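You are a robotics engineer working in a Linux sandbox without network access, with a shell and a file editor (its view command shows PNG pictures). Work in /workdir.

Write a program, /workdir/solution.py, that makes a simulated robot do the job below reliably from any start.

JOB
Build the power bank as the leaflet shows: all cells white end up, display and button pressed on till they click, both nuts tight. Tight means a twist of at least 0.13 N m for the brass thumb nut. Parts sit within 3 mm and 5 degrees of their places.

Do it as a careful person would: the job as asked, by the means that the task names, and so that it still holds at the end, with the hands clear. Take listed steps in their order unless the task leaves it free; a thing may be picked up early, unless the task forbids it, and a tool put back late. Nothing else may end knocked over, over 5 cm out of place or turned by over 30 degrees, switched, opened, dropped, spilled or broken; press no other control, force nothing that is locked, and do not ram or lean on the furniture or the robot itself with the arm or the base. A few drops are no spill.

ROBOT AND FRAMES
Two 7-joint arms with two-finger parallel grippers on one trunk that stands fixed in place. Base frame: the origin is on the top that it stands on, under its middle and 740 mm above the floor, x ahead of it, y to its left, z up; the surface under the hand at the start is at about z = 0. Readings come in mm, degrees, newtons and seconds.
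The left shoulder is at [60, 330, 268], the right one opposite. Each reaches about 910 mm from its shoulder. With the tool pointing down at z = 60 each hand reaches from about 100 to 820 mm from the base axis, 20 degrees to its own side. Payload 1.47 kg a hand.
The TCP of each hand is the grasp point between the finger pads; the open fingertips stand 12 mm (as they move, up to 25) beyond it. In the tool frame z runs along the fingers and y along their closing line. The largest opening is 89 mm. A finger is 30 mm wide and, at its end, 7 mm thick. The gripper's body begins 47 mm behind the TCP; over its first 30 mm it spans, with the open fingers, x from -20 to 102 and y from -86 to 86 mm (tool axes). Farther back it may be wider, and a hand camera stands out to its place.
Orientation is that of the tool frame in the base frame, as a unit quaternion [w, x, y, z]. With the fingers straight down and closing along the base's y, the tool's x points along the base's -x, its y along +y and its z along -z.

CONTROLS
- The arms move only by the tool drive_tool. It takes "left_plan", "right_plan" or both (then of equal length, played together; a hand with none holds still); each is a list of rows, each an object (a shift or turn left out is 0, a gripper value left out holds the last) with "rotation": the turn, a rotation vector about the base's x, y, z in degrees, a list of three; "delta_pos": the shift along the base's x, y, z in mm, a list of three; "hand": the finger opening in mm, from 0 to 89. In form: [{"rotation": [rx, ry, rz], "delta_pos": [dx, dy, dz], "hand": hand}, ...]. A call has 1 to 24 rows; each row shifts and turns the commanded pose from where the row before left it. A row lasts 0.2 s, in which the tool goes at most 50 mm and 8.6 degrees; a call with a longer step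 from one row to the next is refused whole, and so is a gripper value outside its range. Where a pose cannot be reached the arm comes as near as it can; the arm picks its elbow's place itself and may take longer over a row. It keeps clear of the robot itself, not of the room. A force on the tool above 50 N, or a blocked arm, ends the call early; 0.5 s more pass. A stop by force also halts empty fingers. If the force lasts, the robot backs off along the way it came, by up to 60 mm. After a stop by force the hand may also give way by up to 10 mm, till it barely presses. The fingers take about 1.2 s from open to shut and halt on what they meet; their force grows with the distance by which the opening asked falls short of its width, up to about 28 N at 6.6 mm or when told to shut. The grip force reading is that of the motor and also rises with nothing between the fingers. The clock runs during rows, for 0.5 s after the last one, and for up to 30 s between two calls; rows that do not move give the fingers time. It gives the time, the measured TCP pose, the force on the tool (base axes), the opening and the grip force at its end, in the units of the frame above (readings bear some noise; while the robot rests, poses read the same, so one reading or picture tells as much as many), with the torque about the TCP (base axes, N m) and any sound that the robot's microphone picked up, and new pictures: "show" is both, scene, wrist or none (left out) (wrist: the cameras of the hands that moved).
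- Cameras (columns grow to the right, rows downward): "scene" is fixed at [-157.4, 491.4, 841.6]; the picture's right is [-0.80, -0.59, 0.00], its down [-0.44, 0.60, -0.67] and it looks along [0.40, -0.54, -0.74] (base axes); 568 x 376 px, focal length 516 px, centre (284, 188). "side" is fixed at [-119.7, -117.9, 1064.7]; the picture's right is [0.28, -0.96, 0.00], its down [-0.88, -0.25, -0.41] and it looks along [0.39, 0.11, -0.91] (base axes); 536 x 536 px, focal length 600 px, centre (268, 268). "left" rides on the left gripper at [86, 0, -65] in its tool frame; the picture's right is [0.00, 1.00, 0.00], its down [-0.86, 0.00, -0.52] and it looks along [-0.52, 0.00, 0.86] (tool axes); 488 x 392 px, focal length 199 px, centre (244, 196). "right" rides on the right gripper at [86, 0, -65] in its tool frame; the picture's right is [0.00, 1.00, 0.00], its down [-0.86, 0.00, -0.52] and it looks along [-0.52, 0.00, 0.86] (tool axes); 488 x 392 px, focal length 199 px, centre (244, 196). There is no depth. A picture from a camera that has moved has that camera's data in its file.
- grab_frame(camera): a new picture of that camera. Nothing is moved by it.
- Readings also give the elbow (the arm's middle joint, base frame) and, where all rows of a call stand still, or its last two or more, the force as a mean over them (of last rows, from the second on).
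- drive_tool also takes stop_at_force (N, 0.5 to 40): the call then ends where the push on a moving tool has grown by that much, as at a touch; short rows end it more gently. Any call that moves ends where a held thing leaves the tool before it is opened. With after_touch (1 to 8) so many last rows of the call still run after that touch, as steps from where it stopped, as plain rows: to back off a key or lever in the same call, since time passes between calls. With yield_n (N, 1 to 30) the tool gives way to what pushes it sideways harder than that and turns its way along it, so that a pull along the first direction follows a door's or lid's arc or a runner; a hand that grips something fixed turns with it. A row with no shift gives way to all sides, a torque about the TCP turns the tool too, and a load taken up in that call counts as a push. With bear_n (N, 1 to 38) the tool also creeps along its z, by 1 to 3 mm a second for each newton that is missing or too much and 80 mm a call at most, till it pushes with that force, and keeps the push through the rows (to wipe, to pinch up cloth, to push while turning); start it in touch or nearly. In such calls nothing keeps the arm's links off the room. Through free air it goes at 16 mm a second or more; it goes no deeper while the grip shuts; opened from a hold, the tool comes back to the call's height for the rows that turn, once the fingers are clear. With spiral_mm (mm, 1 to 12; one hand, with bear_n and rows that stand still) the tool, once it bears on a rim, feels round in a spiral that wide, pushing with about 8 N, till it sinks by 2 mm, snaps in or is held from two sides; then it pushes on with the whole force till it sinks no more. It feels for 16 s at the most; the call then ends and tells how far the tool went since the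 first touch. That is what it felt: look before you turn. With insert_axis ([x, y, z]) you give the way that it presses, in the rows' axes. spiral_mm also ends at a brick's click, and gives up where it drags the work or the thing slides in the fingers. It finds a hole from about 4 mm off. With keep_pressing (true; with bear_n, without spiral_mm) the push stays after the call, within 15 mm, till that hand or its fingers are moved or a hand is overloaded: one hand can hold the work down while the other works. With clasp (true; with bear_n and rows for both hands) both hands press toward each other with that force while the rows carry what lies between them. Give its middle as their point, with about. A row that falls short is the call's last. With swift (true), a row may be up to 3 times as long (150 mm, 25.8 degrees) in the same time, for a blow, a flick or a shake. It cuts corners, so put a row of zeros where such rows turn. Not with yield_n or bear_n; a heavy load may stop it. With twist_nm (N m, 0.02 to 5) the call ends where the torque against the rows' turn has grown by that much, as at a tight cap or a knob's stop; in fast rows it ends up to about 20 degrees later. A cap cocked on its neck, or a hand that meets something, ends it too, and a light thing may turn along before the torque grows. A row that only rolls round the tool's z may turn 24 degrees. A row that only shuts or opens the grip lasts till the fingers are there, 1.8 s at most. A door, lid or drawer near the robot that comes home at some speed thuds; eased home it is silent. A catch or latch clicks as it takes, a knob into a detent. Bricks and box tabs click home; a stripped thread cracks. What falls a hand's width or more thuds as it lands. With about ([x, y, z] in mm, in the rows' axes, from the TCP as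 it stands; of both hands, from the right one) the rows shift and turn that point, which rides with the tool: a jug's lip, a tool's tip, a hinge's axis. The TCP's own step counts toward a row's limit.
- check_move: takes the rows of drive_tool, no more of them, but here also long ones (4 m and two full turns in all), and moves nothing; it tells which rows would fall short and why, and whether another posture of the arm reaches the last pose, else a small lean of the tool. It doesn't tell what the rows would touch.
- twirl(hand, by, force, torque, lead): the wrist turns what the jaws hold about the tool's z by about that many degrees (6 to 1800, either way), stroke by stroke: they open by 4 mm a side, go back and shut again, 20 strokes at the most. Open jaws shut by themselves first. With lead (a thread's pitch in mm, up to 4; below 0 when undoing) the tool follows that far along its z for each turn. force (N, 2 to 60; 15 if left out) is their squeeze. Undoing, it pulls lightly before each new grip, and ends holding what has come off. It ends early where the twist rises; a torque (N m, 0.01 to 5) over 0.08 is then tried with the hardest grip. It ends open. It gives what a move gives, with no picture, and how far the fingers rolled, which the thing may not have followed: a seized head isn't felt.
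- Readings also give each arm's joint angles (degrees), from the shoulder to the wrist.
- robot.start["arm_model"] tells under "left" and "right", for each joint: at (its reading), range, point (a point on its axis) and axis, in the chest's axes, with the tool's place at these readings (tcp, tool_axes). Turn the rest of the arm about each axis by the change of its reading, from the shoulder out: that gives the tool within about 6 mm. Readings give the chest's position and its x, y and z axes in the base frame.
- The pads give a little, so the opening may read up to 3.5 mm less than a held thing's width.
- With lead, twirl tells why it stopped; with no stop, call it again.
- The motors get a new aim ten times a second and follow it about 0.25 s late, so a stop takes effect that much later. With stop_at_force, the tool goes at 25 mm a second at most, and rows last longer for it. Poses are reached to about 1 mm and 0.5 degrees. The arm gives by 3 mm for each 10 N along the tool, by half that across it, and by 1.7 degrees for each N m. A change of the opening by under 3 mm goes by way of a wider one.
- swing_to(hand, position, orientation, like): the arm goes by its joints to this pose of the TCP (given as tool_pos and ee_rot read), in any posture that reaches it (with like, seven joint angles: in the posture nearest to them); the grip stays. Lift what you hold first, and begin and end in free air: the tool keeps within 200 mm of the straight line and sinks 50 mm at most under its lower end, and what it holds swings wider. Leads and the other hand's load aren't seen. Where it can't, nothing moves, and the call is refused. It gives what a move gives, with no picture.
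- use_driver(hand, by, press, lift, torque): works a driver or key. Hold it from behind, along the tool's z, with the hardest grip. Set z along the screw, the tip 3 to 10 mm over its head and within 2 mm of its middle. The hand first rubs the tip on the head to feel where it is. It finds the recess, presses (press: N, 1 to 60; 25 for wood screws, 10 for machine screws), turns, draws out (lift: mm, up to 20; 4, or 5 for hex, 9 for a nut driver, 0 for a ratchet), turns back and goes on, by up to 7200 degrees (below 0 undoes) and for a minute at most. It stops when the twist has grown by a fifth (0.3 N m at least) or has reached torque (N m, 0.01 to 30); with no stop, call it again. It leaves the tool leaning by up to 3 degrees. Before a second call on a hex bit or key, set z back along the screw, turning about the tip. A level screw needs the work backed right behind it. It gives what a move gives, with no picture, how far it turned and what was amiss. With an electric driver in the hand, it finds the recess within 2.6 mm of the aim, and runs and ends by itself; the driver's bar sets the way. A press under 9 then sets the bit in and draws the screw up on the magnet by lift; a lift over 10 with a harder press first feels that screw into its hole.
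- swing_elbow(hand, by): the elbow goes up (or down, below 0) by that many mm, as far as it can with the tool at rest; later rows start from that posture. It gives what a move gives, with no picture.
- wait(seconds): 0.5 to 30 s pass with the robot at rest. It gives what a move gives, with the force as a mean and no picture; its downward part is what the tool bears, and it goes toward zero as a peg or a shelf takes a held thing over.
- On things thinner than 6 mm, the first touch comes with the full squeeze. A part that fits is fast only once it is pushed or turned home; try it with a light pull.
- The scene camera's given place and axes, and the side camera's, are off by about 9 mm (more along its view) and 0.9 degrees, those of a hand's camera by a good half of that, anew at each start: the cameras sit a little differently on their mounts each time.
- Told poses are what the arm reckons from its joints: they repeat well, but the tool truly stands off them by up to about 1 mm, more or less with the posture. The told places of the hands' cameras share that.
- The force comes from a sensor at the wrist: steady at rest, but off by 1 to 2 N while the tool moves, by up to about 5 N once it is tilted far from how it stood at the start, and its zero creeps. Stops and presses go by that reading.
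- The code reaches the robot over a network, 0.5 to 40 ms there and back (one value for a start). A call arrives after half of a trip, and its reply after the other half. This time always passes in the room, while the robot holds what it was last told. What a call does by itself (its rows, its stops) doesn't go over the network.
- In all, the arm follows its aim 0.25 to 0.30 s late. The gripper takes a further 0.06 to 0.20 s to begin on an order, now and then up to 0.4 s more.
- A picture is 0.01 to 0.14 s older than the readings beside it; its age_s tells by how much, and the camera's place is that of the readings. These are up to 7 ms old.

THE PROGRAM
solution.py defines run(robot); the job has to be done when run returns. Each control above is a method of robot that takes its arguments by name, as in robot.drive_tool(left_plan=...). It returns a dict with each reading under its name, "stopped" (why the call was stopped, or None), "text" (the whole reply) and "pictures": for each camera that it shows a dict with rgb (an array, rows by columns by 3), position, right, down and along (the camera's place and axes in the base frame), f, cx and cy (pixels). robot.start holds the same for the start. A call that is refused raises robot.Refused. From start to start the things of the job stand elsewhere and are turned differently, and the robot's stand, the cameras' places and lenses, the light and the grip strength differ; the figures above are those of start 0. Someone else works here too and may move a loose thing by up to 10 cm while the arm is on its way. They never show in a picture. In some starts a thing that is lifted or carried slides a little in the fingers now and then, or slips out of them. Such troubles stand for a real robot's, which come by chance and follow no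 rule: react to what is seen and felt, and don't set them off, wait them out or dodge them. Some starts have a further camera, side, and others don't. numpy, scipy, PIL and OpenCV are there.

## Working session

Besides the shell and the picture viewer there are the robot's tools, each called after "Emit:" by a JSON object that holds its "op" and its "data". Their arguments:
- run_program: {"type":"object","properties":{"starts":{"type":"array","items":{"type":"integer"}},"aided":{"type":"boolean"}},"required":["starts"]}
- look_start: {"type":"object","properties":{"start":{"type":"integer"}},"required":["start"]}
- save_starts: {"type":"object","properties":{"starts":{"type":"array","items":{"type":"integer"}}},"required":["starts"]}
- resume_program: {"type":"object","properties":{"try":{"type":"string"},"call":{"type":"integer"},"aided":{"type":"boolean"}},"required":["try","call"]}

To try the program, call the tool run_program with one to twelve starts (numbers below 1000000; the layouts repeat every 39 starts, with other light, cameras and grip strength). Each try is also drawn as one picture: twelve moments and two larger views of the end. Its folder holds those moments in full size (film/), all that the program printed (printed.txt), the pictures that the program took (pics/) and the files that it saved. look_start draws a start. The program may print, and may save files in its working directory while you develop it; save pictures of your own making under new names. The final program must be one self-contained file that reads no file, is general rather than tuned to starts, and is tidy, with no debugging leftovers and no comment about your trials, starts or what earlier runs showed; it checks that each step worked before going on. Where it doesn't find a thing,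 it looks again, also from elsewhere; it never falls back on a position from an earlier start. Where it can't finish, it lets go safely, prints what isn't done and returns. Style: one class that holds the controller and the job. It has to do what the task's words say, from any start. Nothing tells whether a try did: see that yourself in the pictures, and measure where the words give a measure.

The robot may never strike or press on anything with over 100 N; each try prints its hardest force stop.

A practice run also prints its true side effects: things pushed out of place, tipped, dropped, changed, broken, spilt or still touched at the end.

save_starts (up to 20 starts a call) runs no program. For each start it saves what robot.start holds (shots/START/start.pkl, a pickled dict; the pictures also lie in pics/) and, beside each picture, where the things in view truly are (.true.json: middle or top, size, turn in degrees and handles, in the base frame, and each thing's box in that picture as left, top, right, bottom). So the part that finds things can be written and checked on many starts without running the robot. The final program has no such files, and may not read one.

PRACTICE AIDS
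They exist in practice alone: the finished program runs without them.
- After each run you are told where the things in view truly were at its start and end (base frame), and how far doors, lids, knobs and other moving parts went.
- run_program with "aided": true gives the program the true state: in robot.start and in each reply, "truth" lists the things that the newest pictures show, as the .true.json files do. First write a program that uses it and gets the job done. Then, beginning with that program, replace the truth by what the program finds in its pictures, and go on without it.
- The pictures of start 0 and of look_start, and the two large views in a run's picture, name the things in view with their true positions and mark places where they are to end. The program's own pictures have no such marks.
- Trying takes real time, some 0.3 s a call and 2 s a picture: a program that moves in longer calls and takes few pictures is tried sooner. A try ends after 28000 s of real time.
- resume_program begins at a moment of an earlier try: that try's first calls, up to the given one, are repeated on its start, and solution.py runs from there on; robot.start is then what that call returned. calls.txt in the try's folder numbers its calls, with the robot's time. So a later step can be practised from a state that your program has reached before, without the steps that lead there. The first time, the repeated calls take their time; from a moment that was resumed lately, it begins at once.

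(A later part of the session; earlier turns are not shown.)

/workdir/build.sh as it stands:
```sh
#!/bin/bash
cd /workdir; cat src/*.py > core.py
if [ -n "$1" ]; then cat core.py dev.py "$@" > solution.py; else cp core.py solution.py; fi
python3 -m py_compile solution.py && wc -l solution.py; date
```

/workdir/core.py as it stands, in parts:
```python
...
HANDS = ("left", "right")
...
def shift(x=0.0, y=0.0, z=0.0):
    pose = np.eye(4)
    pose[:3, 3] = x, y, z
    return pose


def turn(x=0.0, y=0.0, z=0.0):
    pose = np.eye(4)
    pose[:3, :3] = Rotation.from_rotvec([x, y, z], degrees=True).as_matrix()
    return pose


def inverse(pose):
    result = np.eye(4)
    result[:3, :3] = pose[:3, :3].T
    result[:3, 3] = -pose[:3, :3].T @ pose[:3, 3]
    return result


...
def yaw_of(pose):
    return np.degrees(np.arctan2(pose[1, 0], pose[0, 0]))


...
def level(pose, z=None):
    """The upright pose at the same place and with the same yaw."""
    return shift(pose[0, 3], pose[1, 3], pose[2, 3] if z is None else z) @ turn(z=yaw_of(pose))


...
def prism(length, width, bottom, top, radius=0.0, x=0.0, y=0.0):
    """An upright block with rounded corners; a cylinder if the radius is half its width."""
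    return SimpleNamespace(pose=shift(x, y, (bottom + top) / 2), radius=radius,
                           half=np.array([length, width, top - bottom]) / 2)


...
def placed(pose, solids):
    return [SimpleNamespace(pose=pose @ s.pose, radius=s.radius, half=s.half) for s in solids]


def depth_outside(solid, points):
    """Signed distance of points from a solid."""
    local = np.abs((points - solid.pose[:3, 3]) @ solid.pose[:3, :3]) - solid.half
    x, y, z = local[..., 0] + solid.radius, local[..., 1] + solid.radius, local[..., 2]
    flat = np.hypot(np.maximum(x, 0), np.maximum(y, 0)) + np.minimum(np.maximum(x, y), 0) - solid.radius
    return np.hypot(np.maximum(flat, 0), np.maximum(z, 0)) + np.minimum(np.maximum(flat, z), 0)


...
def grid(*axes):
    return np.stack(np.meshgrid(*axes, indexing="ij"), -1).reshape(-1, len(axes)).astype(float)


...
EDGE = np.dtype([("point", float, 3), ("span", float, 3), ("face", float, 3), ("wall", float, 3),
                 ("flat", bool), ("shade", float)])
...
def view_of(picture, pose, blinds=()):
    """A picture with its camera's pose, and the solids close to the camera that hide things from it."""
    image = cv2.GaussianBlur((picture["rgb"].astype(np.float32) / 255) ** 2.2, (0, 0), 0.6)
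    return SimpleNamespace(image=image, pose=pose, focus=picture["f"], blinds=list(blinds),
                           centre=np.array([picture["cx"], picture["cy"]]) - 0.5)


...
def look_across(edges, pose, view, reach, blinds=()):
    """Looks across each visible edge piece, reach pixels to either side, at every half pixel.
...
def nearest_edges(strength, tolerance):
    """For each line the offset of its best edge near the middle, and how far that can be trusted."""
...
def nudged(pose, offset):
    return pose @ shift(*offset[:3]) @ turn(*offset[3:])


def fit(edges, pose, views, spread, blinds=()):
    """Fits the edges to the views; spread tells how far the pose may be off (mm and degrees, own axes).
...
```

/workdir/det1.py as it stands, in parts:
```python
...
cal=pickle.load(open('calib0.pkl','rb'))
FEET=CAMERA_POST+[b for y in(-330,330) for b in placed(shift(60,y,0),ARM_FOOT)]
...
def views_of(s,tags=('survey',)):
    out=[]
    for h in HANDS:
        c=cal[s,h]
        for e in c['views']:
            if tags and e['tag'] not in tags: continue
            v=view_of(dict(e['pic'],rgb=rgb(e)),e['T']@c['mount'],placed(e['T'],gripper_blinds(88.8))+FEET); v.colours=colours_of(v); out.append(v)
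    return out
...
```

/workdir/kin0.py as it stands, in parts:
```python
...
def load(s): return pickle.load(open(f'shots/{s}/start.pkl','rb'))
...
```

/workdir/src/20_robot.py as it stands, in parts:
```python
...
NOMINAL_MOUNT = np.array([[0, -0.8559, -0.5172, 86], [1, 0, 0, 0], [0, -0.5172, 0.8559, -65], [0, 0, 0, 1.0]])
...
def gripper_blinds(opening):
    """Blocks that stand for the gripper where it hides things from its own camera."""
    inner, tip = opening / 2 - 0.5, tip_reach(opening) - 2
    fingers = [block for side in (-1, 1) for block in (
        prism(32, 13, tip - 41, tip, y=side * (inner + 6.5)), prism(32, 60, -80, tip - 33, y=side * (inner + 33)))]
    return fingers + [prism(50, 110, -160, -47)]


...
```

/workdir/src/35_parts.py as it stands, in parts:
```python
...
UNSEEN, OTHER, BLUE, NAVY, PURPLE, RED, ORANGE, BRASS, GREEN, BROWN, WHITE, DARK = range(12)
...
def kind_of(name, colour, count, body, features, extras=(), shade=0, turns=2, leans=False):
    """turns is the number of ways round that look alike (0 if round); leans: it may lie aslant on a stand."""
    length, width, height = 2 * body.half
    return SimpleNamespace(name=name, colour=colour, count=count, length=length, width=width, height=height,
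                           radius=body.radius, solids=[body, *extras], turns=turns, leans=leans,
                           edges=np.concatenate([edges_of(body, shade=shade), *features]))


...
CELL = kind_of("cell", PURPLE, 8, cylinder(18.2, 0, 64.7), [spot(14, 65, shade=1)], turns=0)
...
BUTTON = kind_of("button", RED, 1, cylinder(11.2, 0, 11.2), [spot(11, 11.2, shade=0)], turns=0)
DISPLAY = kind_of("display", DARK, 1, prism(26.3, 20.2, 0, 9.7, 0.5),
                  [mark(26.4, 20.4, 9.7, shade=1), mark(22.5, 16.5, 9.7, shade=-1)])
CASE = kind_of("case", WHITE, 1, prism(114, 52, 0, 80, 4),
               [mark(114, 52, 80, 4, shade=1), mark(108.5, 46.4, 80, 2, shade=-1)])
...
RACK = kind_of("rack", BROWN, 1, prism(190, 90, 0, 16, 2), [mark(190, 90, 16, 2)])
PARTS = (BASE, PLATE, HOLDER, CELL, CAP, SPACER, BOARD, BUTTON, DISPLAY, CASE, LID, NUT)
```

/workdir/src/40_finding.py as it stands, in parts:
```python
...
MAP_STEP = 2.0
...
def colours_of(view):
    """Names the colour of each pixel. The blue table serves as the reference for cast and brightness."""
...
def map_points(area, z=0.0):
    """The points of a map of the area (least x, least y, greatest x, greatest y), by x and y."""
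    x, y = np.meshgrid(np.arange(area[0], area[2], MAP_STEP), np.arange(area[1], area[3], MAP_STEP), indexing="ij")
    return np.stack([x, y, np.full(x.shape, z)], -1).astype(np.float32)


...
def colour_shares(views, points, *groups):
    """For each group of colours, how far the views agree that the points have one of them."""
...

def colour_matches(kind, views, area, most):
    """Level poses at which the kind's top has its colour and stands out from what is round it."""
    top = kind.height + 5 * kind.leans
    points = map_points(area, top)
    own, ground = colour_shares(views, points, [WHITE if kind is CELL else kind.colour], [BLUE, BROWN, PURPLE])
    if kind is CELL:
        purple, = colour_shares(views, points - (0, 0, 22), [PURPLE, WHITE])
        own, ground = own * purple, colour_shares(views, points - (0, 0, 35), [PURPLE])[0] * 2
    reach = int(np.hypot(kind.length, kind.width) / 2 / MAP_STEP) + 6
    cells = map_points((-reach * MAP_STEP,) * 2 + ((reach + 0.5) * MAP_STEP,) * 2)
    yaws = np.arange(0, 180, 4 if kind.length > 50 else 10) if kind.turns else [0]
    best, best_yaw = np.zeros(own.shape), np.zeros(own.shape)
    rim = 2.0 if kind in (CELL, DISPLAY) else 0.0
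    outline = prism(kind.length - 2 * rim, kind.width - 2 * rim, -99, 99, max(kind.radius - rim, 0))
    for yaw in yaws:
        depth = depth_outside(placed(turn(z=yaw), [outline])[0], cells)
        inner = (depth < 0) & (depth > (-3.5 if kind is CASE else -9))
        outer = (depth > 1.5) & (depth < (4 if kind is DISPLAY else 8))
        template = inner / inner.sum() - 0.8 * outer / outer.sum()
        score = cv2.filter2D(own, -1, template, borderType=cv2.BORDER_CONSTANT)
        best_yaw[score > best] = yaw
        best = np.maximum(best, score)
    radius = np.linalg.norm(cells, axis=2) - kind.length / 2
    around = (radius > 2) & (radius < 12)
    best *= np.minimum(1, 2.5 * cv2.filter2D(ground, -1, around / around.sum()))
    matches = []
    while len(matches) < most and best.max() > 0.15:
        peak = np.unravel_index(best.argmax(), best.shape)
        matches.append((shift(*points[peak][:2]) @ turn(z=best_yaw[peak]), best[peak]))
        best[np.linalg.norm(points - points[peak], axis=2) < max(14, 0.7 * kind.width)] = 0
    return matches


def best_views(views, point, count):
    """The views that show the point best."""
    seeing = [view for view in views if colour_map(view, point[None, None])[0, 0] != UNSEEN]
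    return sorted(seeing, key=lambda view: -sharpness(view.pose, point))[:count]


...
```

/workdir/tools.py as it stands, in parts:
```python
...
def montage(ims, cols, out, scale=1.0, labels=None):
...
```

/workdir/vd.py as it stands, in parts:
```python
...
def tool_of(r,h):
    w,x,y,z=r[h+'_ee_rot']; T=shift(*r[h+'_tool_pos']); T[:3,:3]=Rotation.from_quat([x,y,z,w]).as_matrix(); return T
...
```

View /workdir/v/a.png

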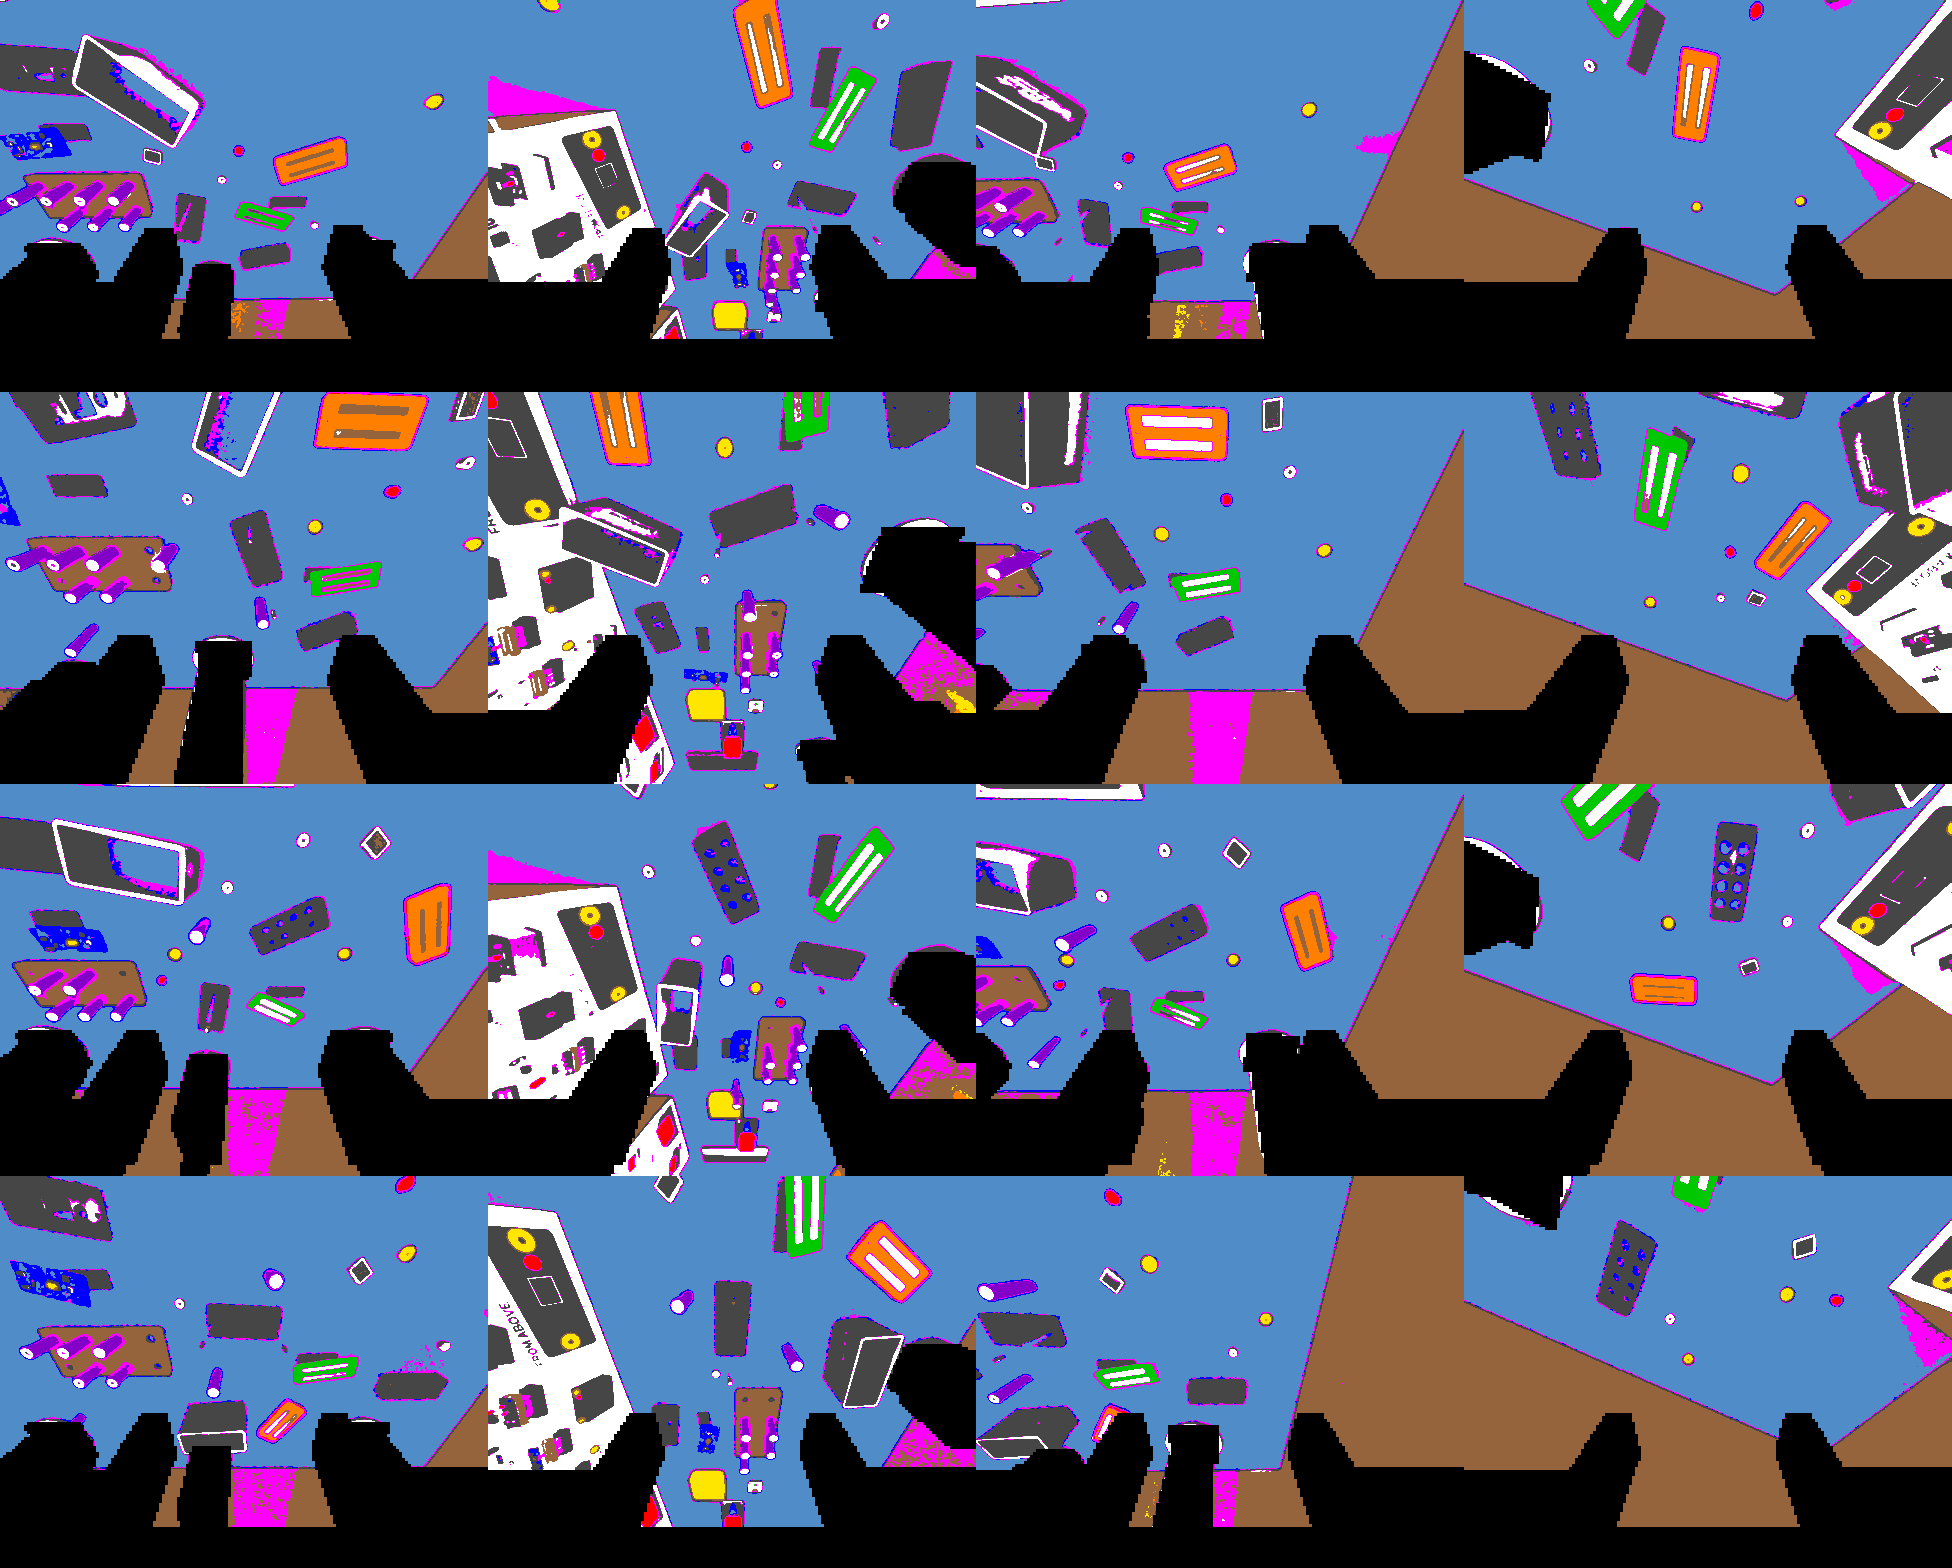

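```bash
cd /workdir && export OMP_NUM_THREADS=1 OPENBLAS_NUM_THREADS=1; python3 - <<'E'
s=open('src/40_finding.py').read()
a=s.index('def colour_matches'); b=s.index('def best_views')
s=s[:a]+'''def colour_matches(kind, views, area, most):
    """Level poses at which the kind's top has its colour and stands out from what is round it."""
    points = map_points(area, kind.height + 5 * kind.leans)
    own, ground = colour_shares(views, points, [WHITE if kind is CELL else kind.colour], [BLUE, BROWN, PURPLE])
    reach = int(np.hypot(kind.length, kind.width) / 2 / MAP_STEP) + 6
    patch = map_points((-reach * MAP_STEP,) * 2 + ((reach + 0.5) * MAP_STEP,) * 2)
    beyond = np.linalg.norm(patch, axis=2) - kind.length / 2
    around = (beyond > 2) & (beyond < 12)
    if kind is CELL:
        ground, around = 2 * colour_shares(views, points - (0, 0, 20), [PURPLE])[0], beyond < 3
    best, best_yaw = np.zeros(own.shape), np.zeros(own.shape)
    for yaw in np.arange(0, 180, 4 if kind.length > 50 else 10) if kind.turns else [0]:
        depth = depth_outside(placed(turn(z=yaw), [prism(kind.length, kind.width, -99, 99, kind.radius)])[0], patch)
        inner, outer = (depth < (-2 if kind is CELL else 0)) & (depth > -9), (depth > 1.5) & (depth < 8)
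        if kind in (CASE, DISPLAY):
            inner, outer = (depth < 0) & (depth > -2.7), outer | (depth < -4) & (depth > -10)
        score = cv2.filter2D(own, -1, inner / inner.sum() - 0.8 * outer / outer.sum(), borderType=cv2.BORDER_CONSTANT)
        best_yaw[score > best] = yaw
        best = np.maximum(best, score)
    best *= np.minimum(1, 2.5 * cv2.filter2D(ground, -1, around / around.sum()))
    matches = []
    while len(matches) < most and best.max() > 0.15:
        peak = np.unravel_index(best.argmax(), best.shape)
        matches.append((shift(*points[peak][:2]) @ turn(z=best_yaw[peak]), best[peak]))
        best[np.linalg.norm(points - points[peak], axis=2) < max(14, kind.width)] = 0
    return matches


'''+s[b:]
s+='''def room_from(views):
    """The walls where the blue table is seen to end, and the leaflets that lean against the back one."""
    points = map_points((-100, -1100, 900, 500))
    blue, paper = colour_shares(views, points, [BLUE], [WHITE, DARK])
    table = points[cv2.erode((blue > 0.4).astype(np.uint8), np.ones((9, 9)), borderValue=0) > 0]
    right, back = table[:, 1].min() - 8, table[:, 0].max() + 8
    room = [prism(4000, 200, 0, 2000, y=right - 100), prism(200, 4000, 0, 2000, x=back + 100)]
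    paper = cv2.morphologyEx((paper > 0.6).astype(np.uint8), cv2.MORPH_OPEN, np.ones((50, 15)))
    paper[points[..., 0] < 420] = 0
    front = points[paper.argmax(0), np.arange(paper.shape[1])][paper.any(0)]
    front = front[front[:, 0] < np.percentile(front[:, 0], 30) + 25] if len(front) else front
    if len(front) < 100:
        return room + leaflet(shift(470, right), 3000)
    near = front[front[:, 1] < front[0, 1] + 400]
    slope, x = np.polyfit(near[:, 1] - near[0, 1], near[:, 0], 1)
    for tolerance in (12, 6, 3):
        off = np.abs(near[:, 0] - x - slope * (near[:, 1] - front[0, 1]))
        keep = off < max(tolerance, np.median(off))
        slope, x = np.polyfit(near[keep, 1] - front[0, 1], near[keep, 0], 1)
    corner = shift(x - 2, front[0, 1] - 6) @ turn(z=-np.degrees(np.clip(slope, -0.1, 0.1)))
    return room + leaflet(corner, 435) + leaflet(shift(x - 20, front[0, 1] + 435), 1000)


def leaflet(corner, width):
    return placed(corner @ turn(y=30.5), [prism(200, width, 0, 310, x=100, y=width / 2)])


# ----------------------------------------------------------------------------------------------
# Where the cameras sit on the hands
# ----------------------------------------------------------------------------------------------

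def finger_edges():
    """The outline of the open fingers as their own camera sees it, in the tool frame."""
    lines = (((-14.4, 44.4, -23), (0, 0, 28), (0, -1, 0)), ((-11, 44.4, 10.2), (22, 0, 0), (0, -1, 0)),
             ((15.4, 46.9, 9.9), (0, 4, 0), (0, 0, 1)), ((16, 51.45, -3), (0, 0, 12), (0, 1, 0)))
    return np.array([((start + np.multiply(span, share)) * side, np.multiply(span, side) / 8, (1, 0, -1),
                      np.multiply(outward, side), True, -1)
                     for start, span, outward in lines for side in ((1, 1, 1), (1, -1, 1))
                     for share in np.linspace(0, 1, 8)], EDGE)


FINGER_EDGES = finger_edges()


def mount_by_fingers(picture):
    """The camera's pose in the tool frame, from where the open fingers show in its picture."""
    view = view_of(picture, NOMINAL_MOUNT)
    starts = [NOMINAL_MOUNT @ shift(*offset) @ inverse(NOMINAL_MOUNT)
              for offset in grid((-7, 0, 7), (-7, 0, 7), (-18, -9, 0, 9, 18))]
    tool = max((fit(FINGER_EDGES, start, [view], (3, 3, 3, 0.1, 0.1, 0.1)) for start in starts),
               key=lambda result: result[1])[0]
    return inverse(tool) @ NOMINAL_MOUNT


def carried_over(pose):
    """Turns a small shift and turn in a pose's own axes into one in the axes that it is given in."""
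    result = np.kron(np.eye(2), pose[:3, :3])
    result[:3, 3:] = np.radians(np.cross(np.eye(3), pose[:3, 3]) @ pose[:3, :3])
    return result


def adjust_mounts(mounts, views, things):
    """Refines both cameras' mounts together with the poses of things that stand level on the table."""
    spread = np.r_[np.tile((2, 2, 2, 0.3, 0.3, 0.3), 2), np.tile((3, 3, 0.05, 0.01, 0.01, 3), len(things))]
    for tolerance in (4, 3, 2, 1.5, 1, 1, 1):
        normal, pull = np.diag(spread ** -2.0), np.zeros(len(spread))
        for view in views:
            view.pose = view.tool @ mounts[view.hand]
            bare = SimpleNamespace(**{**vars(view), "blinds": []})
            sights = [(k, thing.kind.edges, thing.pose, view) for k, thing in enumerate(things)]
            for k, edges, pose, seen_in in sights + [(None, FINGER_EDGES, view.tool, bare)]:
                motion, weights, strength = look_across(edges, pose, seen_in, 6)
                misses, trust = nearest_edges(strength, tolerance)
                rows, first = np.zeros((len(motion), len(spread))), 6 * HANDS.index(view.hand)
                rows[:, first:first + 6] = -motion @ carried_over(inverse(pose) @ view.pose)
                if k is not None:
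                    rows[:, 12 + 6 * k:18 + 6 * k] = motion
                normal += rows.T * weights * trust @ rows
                pull += rows.T * weights * trust @ misses
        changes = np.linalg.solve(normal, pull).reshape(-1, 6)
        mounts.update({hand: nudged(mounts[hand], change) for hand, change in zip(HANDS, changes)})
        for thing, change in zip(things, changes[2:]):
            thing.pose = level(nudged(thing.pose, change), 0)
    for view in views:
        view.pose = view.tool @ mounts[view.hand]


'''
open('src/40_finding.py','w').write(s)
s=open('src/35_parts.py').read()
s=s.replace('kind_of("display", DARK','kind_of("display", WHITE').replace('PARTS = (','''TRAY = kind_of("tray", BRASS, 1, prism(110, 90, 0, 20, 10), [])
PARTS = (''')
open('src/35_parts.py','w').write(s)
E
./build.sh
cat > det2.py <<'E'
exec(open('det1.py').read().rsplit("if __name"+"__",1)[0])
def rm(room): return 'wall y %.0f back x %.0f leaflet'%(room[0].pose[1,3]+100,room[1].pose[0,3]-100),(room[2].pose@shift(-100,-room[2].half[1],-155))[:2,3].round(),round(yaw_of(room[2].pose),1),len(room)
for s in range(39):
    st=pickle.load(open(f'shots/{s}/start.pkl','rb')); V=[]; out=[]; t=time.process_time()
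    for h in HANDS:
        p=st['pictures'][h]; m=mount_by_fingers(p); T=tool_of(st,h)
        sup=fit(FINGER_EDGES,np.eye(4),[view_of(p,m)],[.01]*6)[1]; out+=[(m-NOMINAL_MOUNT)[:3,3].round(1),round(sup,2)]
        if (s,h) in cal: out+=['ERR',(m-cal[s,h]['mount'])[:3,3].round(1)]
        v=view_of(p,T@m,placed(T,gripper_blinds(88.8))+FEET); v.colours=colours_of(v); V.append(v)
    print(s,*out,*rm(room_from(V)),'%.1fs'%(time.process_time()-t))
for s in (1,2,5,9): print(s,*rm(room_from(views_of(s))))
E
python3 det2.py
```

```text
891 solution.py
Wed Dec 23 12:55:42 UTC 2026
0 [-1.2 -0.8 12.4] 0.67 [-0.5  0.3 -1.6] 0.85 wall y -488 back x 692 leaflet [ 470. -488.] 0.0 3 1.1s
1 [-4.4 -2.7  3.8] 0.74 ERR [-0.1 -2.  -0.3] [-0.7 -4.8 -8.2] 0.84 ERR [-0.7 -0.8 -0.6] wall y -494 back x 688 leaflet [ 470. -494.] 0.0 3 1.0s
2 [5.6 4.8 0.7] 0.85 ERR [0.2 0.6 1.8] [-5.1 -0.3  9.1] 0.88 ERR [ 0.1 -0.1  0.2] wall y -842 back x 746 leaflet [ 541. -574.] -0.4 4 1.1s
3 [2.1 3.6 0.1] 0.78 [-0.5 -0.3 -3.7] 0.85 wall y -544 back x 744 leaflet [ 470. -544.] 0.0 3 1.1s
4 [-4.4 -3.8 -0.5] 0.79 [-0.9  3.2  1.8] 0.67 wall y -486 back x 744 leaflet [ 641. -328.] 5.7 4 1.0s
5 [-7.6 -1.5 12.4] 0.66 ERR [0.  1.3 0.4] [2.6 1.1 3.3] 0.87 ERR [-0.4  0.2 -0.7] wall y -492 back x 696 leaflet [ 565. -140.] 5.7 4 0.8s
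6 [ 7.7  4.3 -6.1] 0.8 [0.9 6.5 1.7] 0.87 wall y -746 back x 744 leaflet [ 659. -480.] 5.7 4 0.7s
7 [-1.3 -3.5  1. ] 0.88 [-7.3  1.5  4.7] 0.87 wall y -746 back x 750 leaflet [ 670. -496.] 5.7 4 0.7s
8 [  7.8  -1.3 -10. ] 0.84 [-4.4 -0.1  4.6] 0.88 wall y -542 back x 746 leaflet [ 645. -328.] -5.7 4 0.8s
9 [  6.3  -5.  -11.6] 0.81 ERR [-0.6 -0.6 -1.1] [ 7.6  0.9 -8.4] 0.84 ERR [-0.1 -0.6 -0.1] wall y -542 back x 742 leaflet [ 627. -224.] 5.7 4 0.7s
10 [-0.6  1.4  3.3] 0.74 [ 4.5 -4.3  8.2] 0.93 wall y -492 back x 694 leaflet [ 470. -492.] 0.0 3 0.7s
11 [-1.3 -0.5  4.8] 0.64 [ 0.1  0.5 -4.8] 0.72 wall y -546 back x 746 leaflet [ 470. -546.] 0.0 3 0.7s
12 [ 0.5 -1.4  4. ] 0.89 [11.3 -2.9  2.8] 0.84 wall y -498 back x 750 leaflet [ 470. -498.] 0.0 3 0.7s
13 [2.7 4.2 6.3] 0.67 [-0.2 -1.7  2.1] 0.87 wall y -544 back x 740 leaflet [ 470. -544.] 0.0 3 0.8s
14 [-1.5  3.5 -0.4] 0.83 [-2.   0.7  7.8] 0.75 wall y -546 back x 746 leaflet [ 470. -546.] 0.0 3 0.8s
15 [ 6.4 -3.7  3.6] 0.84 [-12.1   3.5   9.6] 0.83 wall y -542 back x 736 leaflet [ 470. -542.] 0.0 3 0.7s
16 [ 2.5 -0.1 -0.5] 0.7 [ 3.9 -1.1  1. ] 0.67 wall y -534 back x 740 leaflet [ 470. -534.] 0.0 3 1.3s
17 [-3.4  2.8  4.4] 0.69 [-0.1 -0.3  0.2] 0.9 wall y -494 back x 690 leaflet [ 470. -494.] 0.0 3 1.4s
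18 [-2.4 -2.4 -4.8] 0.84 [1.2 4.2 4.4] 0.65 wall y -944 back x 742 leaflet [ 470. -944.] 0.0 3 1.2s
19 [-0.7  1.2 -0.7] 0.69 [-1.4  2.9  1.2] 0.78 wall y -744 back x 744 leaflet [ 470. -744.] 0.0 3 1.4s
20 [ 2.4  0.7 -1.1] 0.85 [-6.7 -2.2  7.3] 0.91 wall y -492 back x 686 leaflet [ 470. -492.] 0.0 3 1.3s
21 [ 3.5 -3.6 -4.8] 0.76 [-5.8  2.3  6. ] 0.84 wall y -892 back x 690 leaflet [ 540. -510.] 5.7 4 0.9s
22 [-0.  -2.  -2.6] 0.75 [-1.9 -3.7 -0.7] 0.82 wall y -540 back x 746 leaflet [ 650. -286.] 5.7 4 1.1s
23 [ 0.3  3.  -2.5] 0.92 [ 2.5  2.3 -9.5] 0.75 wall y -542 back x 746 leaflet [ 470. -542.] 0.0 3 1.1s
24 [ 4.2 -0.4 -1.9] 0.65 [-3.7  4.7  3.1] 0.82 wall y -588 back x 740 leaflet [ 470. -588.] 0.0 3 0.9s
25 [ 3.3  0.1 -2. ] 0.75 [-0.9 -3.7 -0.3] 0.65 wall y -646 back x 742 leaflet [ 716. -568.] 5.7 4 1.1s
26 [-1.6 -5.1 -7.2] 0.88 [ 0.9 -2.3 -8.7] 0.86 wall y -538 back x 744 leaflet [ 609. -240.] 5.7 4 1.0s
27 [-5.2  1.2 -2.3] 0.91 [-3.4  2.1  3.4] 0.88 wall y -590 back x 692 leaflet [ 482. -280.] -5.7 4 0.9s
28 [ 2.9  2.  -4.6] 0.73 [-1.2 -4.2  1.1] 0.87 wall y -492 back x 700 leaflet [ 470. -492.] 0.0 3 1.0s
29 [ 0.8 -0.8  2.8] 0.88 [ 4.2 -3.2 -1.8] 0.89 wall y -642 back x 742 leaflet [ 704. -244.] 5.7 4 1.1s
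30 [-1.3 -0.3 -2.8] 0.84 [ 7.2  3.3 -7.7] 0.88 wall y -540 back x 738 leaflet [ 470. -540.] 0.0 3 1.0s
31 [ 4.1 -2.2 -7.4] 0.87 [ 2.9  2.6 -2.5] 0.85 wall y -744 back x 746 leaflet [ 617. -436.] 5.7 4 1.0s
32 [ 2.6 -1.8  4.6] 0.8 [-8.3 -0.5  6.4] 0.63 wall y -498 back x 694 leaflet [ 470. -498.] 0.0 3 1.1s
33 [ 0.2  6.5 -1.6] 0.66 [ 1.9 -1.2 -4.1] 0.77 wall y -536 back x 742 leaflet [ 470. -536.] 0.0 3 0.9s
34 [-0.3 -3.1  0.4] 0.84 [2.1 1.4 2.2] 0.77 wall y -544 back x 746 leaflet [ 470. -544.] 0.0 3 1.1s
35 [-1.2 -4.5 -4.6] 0.84 [ 1.8  0.8 -3.9] 0.87 wall y -546 back x 740 leaflet [ 470. -546.] 0.0 3 1.1s
36 [ 2.8 -2.3  0.1] 0.92 [-4.7 -2.7  2.6] 0.74 wall y -492 back x 694 leaflet [ 470. -492.] 0.0 3 1.1s
37 [-2.4  5.1 -3.2] 0.69 [ 3.1  2.7 -1.3] 0.83 wall y -746 back x 738 leaflet [ 613. -462.] 5.7 4 1.0s
38 [ 8.1  1.3 -8.6] 0.88 [ 0.5 -6.8 10.3] 0.8 wall y -538 back x 688 leaflet [ 500. -314.] 2.9 4 1.0s
1 wall y -492 back x 692 leaflet [ 470. -492.] 0.0 3
2 wall y -842 back x 740 leaflet [ 470. -842.] 0.0 3
5 wall y -492 back x 690 leaflet [ 470. -492.] 0.0 3
9 wall y -542 back x 742 leaflet [ 470. -542.] 0.0 3
```

```bash
cd /workdir && export OMP_NUM_THREADS=1 OPENBLAS_NUM_THREADS=1; cat > det3.py <<'E'
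exec(open('det1.py').read().rsplit("if __name"+"__",1)[0])
ims=[]
def startviews(s):
    st=pickle.load(open(f'shots/{s}/start.pkl','rb')); V=[]
    for h in HANDS:
        p=st['pictures'][h]; m=mount_by_fingers(p); T=tool_of(st,h)
        v=view_of(p,T@m,placed(T,gripper_blinds(88.8))+FEET); v.colours=colours_of(v); V.append(v)
    return V
if __name__=='__main__':
  for V in [startviews(s) for s in (0,4,6,18,21,27)]+[views_of(s) for s in(1,2,9)]:
    P=map_points((200,-1000,800,400)); b,w,d=colour_shares(V,P,[BLUE],[WHITE],[DARK])
    ims.append(np.ascontiguousarray((np.stack([b,w,d],-1)*255).astype(np.uint8)[::-1,::-1]))
  montage(ims,3,'v/a.png',.9)
E
python3 det3.py
```

```text
(no output)
```

View /workdir/v/a.png

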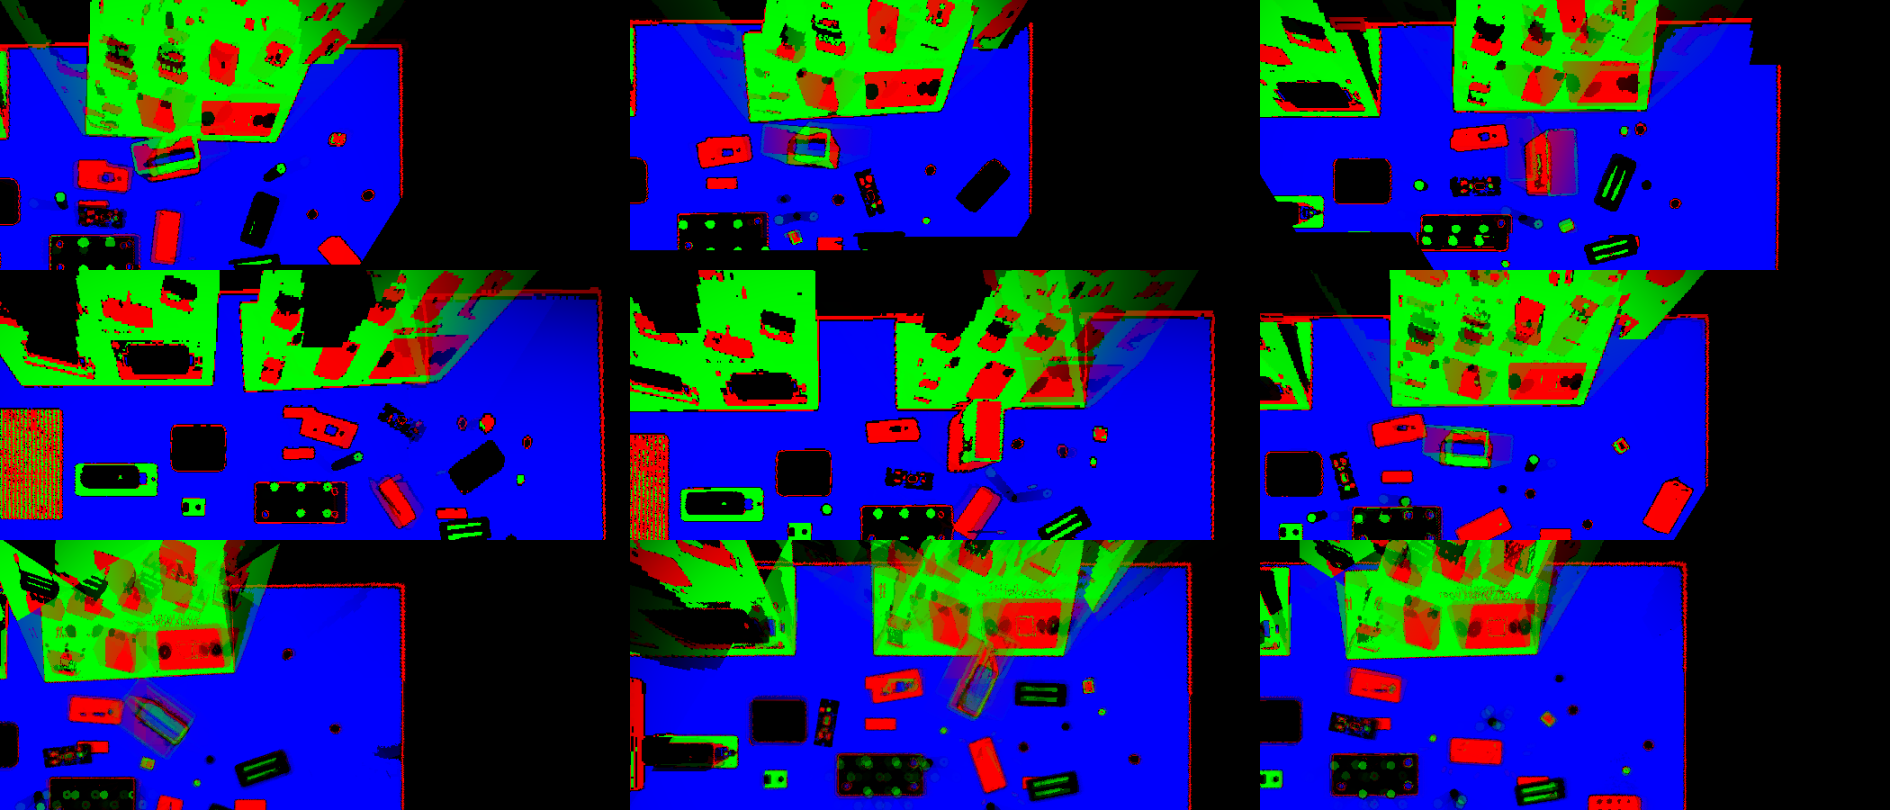

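```bash
cd /workdir && export OMP_NUM_THREADS=1 OPENBLAS_NUM_THREADS=1; python3 - <<'E'
s=open('src/40_finding.py').read()
a=s.index('    paper = cv2.morphologyEx'); b=s.index('def leaflet(')
s=s[:a]+'''    front = np.roll(paper, -2, 0) * np.roll(blue, 2, 0) * (points[..., 0] > 400) * (points[..., 0] < back - 100)
    line = map_points((-30, -212, 31, 213))
    yaws = np.arange(-7, 7.1, 0.5)
    bands = [np.abs(line[..., 0] + line[..., 1] * np.radians(yaw)) < 3 for yaw in yaws]
    scores = np.array([cv2.filter2D(front, -1, band / band.sum(), borderType=cv2.BORDER_CONSTANT) for band in bands])
    if scores.max() < 0.3:
        return room + leaflet(shift(back - 230, right), 3000)
    scores[..., np.argmax(scores.max((0, 1)) > 0.6 * scores.max()) + 120:] = 0
    yaw, row, column = np.unravel_index(scores.argmax(), scores.shape)
    middle = shift(*points[row, column]) @ turn(z=yaws[yaw])
    return room + leaflet(middle @ shift(-3, -220), 440) + leaflet(shift(middle[0, 3] - 20, middle[1, 3] + 220), 1000)


'''+s[b:]
s=s.replace("    return inverse(tool) @ NOMINAL_MOUNT\n","    return inverse(fit(FINGER_EDGES, tool, [view], (1, 1, 1, 0.3, 0.3, 0.3))[0]) @ NOMINAL_MOUNT\n")
open('src/40_finding.py','w').write(s)
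E
./build.sh; sed -i 's/print(s,\*out,/print(s,*(out if (s,h) in cal else []),/' det2.py; python3 det2.py | sed 's/wall y//; s/back x//; s/leaflet//' | paste - - | cut -c1-230; python3 det1.py | grep -E "start|display|cell  "
```

```text
888 solution.py
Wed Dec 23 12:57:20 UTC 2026
0  -488  692  [ 475. -278.] -2.0 4 1.9s	1 [-4.4 -2.3  4. ] 0.82 ERR [-0.  -1.7 -0.1] [-0.6 -4.7 -8.1] 0.91 ERR [-0.7 -0.7 -0.5]  -492  686  [ 495. -132.] 2.5 4 1.6s
2 [5.6 4.7 0.6] 0.86 ERR [0.2 0.5 1.7] [-5.1 -0.3  9.1] 0.89 ERR [ 0.1 -0.1  0.2]  -842  746  [ 535. -572.] -0.5 4 1.6s	3  -544  742  [ 535. -176.] -2.5 4 1.7s
4  -490  744  [ 548. -300.] 3.5 4 1.9s	5 [-7.6 -1.9 13. ] 0.78 ERR [-0.   0.9  1. ] [2.6 1.  3.3] 0.9 ERR [-0.4  0.2 -0.6]  -494  694  [ 481. -138.] -0.5 4 1.7s
6  -746  744  [ 551. -468.] 1.0 4 1.8s	7  -746  748  [ 553. -482.] 3.0 4 1.8s
8  -542  746  [ 545. -312.] 1.5 4 1.6s	9 [  6.3  -4.9 -11.5] 0.81 ERR [-0.6 -0.6 -1. ] [ 7.6  1.  -8.4] 0.9 ERR [-0.1 -0.5 -0.2]  -542  742  [ 541. -230.] 2.0 4 1.3s
10  -492  694  [ 499. -152.] 1.0 4 1.7s	11  -544  744  [ 527. -186.] 0.0 4 1.2s
12  -496  748  [ 525. -212.] -2.5 4 1.3s	13  -544  740  [ 533. -306.] 0.5 4 1.3s
14  -546  746  [ 537. -300.] -1.0 4 1.6s	15  -542  736  [ 527. -210.] -1.0 4 1.3s
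16  -540  740  [ 525. -262.] -3.0 4 1.5s	17  -494  690  [ 477. -158.] -1.0 4 1.5s
18  -940  740  [ 545. -564.] 3.0 4 1.3s	19  -748  744  [ 537. -468.] -0.5 4 1.3s
20  -492  686  [ 471. -196.] -3.0 4 1.5s	21  -890  688  [ 487. -628.] 0.5 4 1.5s
22  -542  744  [ 535. -270.] -0.5 4 1.6s	23  -540  746  [ 529. -264.] -0.5 4 1.7s
24  -590  742  [ 545. -332.] 1.0 4 1.5s	25  -642  742  [ 533. -374.] -0.5 4 1.7s
26  -540  744  [ 529. -224.] 0.0 4 1.9s	27  -590  694  [ 495. -326.] 0.5 4 1.8s
28  -492  700  [ 493. -226.] 0.5 4 1.6s	29  -642  742  [ 547. -380.] 0.5 4 1.5s
30  -540  738  [ 535. -218.] -1.5 4 1.3s	31  -744  744  [ 539. -444.] -0.5 4 1.3s
32  -494  692  [ 487. -212.] -1.0 4 1.6s	33  -538  742  [ 521. -226.] 0.0 4 1.3s
34  -542  744  [ 523. -270.] -3.0 4 1.2s	35  -544  738  [ 551. -266.] 2.5 4 1.2s
36  -490  694  [ 477. -196.] -0.5 4 1.4s	37  -744  738  [ 523. -458.] -1.5 4 1.6s
38  -540  690  [ 491. -292.] 2.0 4 1.6s	1  -492  692  [ 501. -132.] 3.0 4
2  -842  740  [ 537. -574.] 0.0 4	5  -492  690  [ 481. -146.] -0.5 4
9  -542  742  [ 541. -222.] 1.5 4	
start 1 10
 cell          1.7s 0.63/1.00[2.1] 0.56/0.90[1.5] 0.52/0.96[1.1] 0.54/0.89[1.5] 0.55/0.84[1.3] 0.52/0.92[1.3] 0.55/0.82[1.5] 0.48/0.94[1.5]
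 display       1.0s 0.75/0.66[0.1] 0.26/0.55(489,287) 0.25/0.54(499,397)
start 2 14
 cell          1.6s 0.63/0.91[0.2] 0.56/0.93[0.3] 0.51/0.97[0.6] 0.50/0.97[0.4] 0.48/0.96[0.6] 0.46/0.94[0.2] 0.45/0.95[0.3] 0.41/0.96[0.2]
 display       0.9s 0.75/0.63[0.2] 0.34/0.60(307,167) 0.32/0.59(264,60)
start 5 10
 cell          1.6s 0.67/0.98[1.3] 0.57/0.96[0.8] 0.55/1.00[0.9] 0.55/0.93[0.9] 0.53/0.97[0.5] 0.51/0.93[0.4] 0.49/0.94[0.6] 0.44/1.00[0.6]
 display       0.7s 0.62/0.70[0.9] 0.25/0.55(223,409) 0.20/0.55(497,397)
start 9 12
 cell          1.7s 0.69/0.95[0.5] 0.56/0.98[0.3] 0.56/0.99[0.5] 0.55/0.98[0.6] 0.53/0.97[0.9] 0.53/0.98[0.9] 0.51/0.99[0.3] 0.52/0.94[0.9]
 display       1.0s 0.80/0.78[0.1] 0.35/0.57(265,360) 0.24/0.51(544,193)
```

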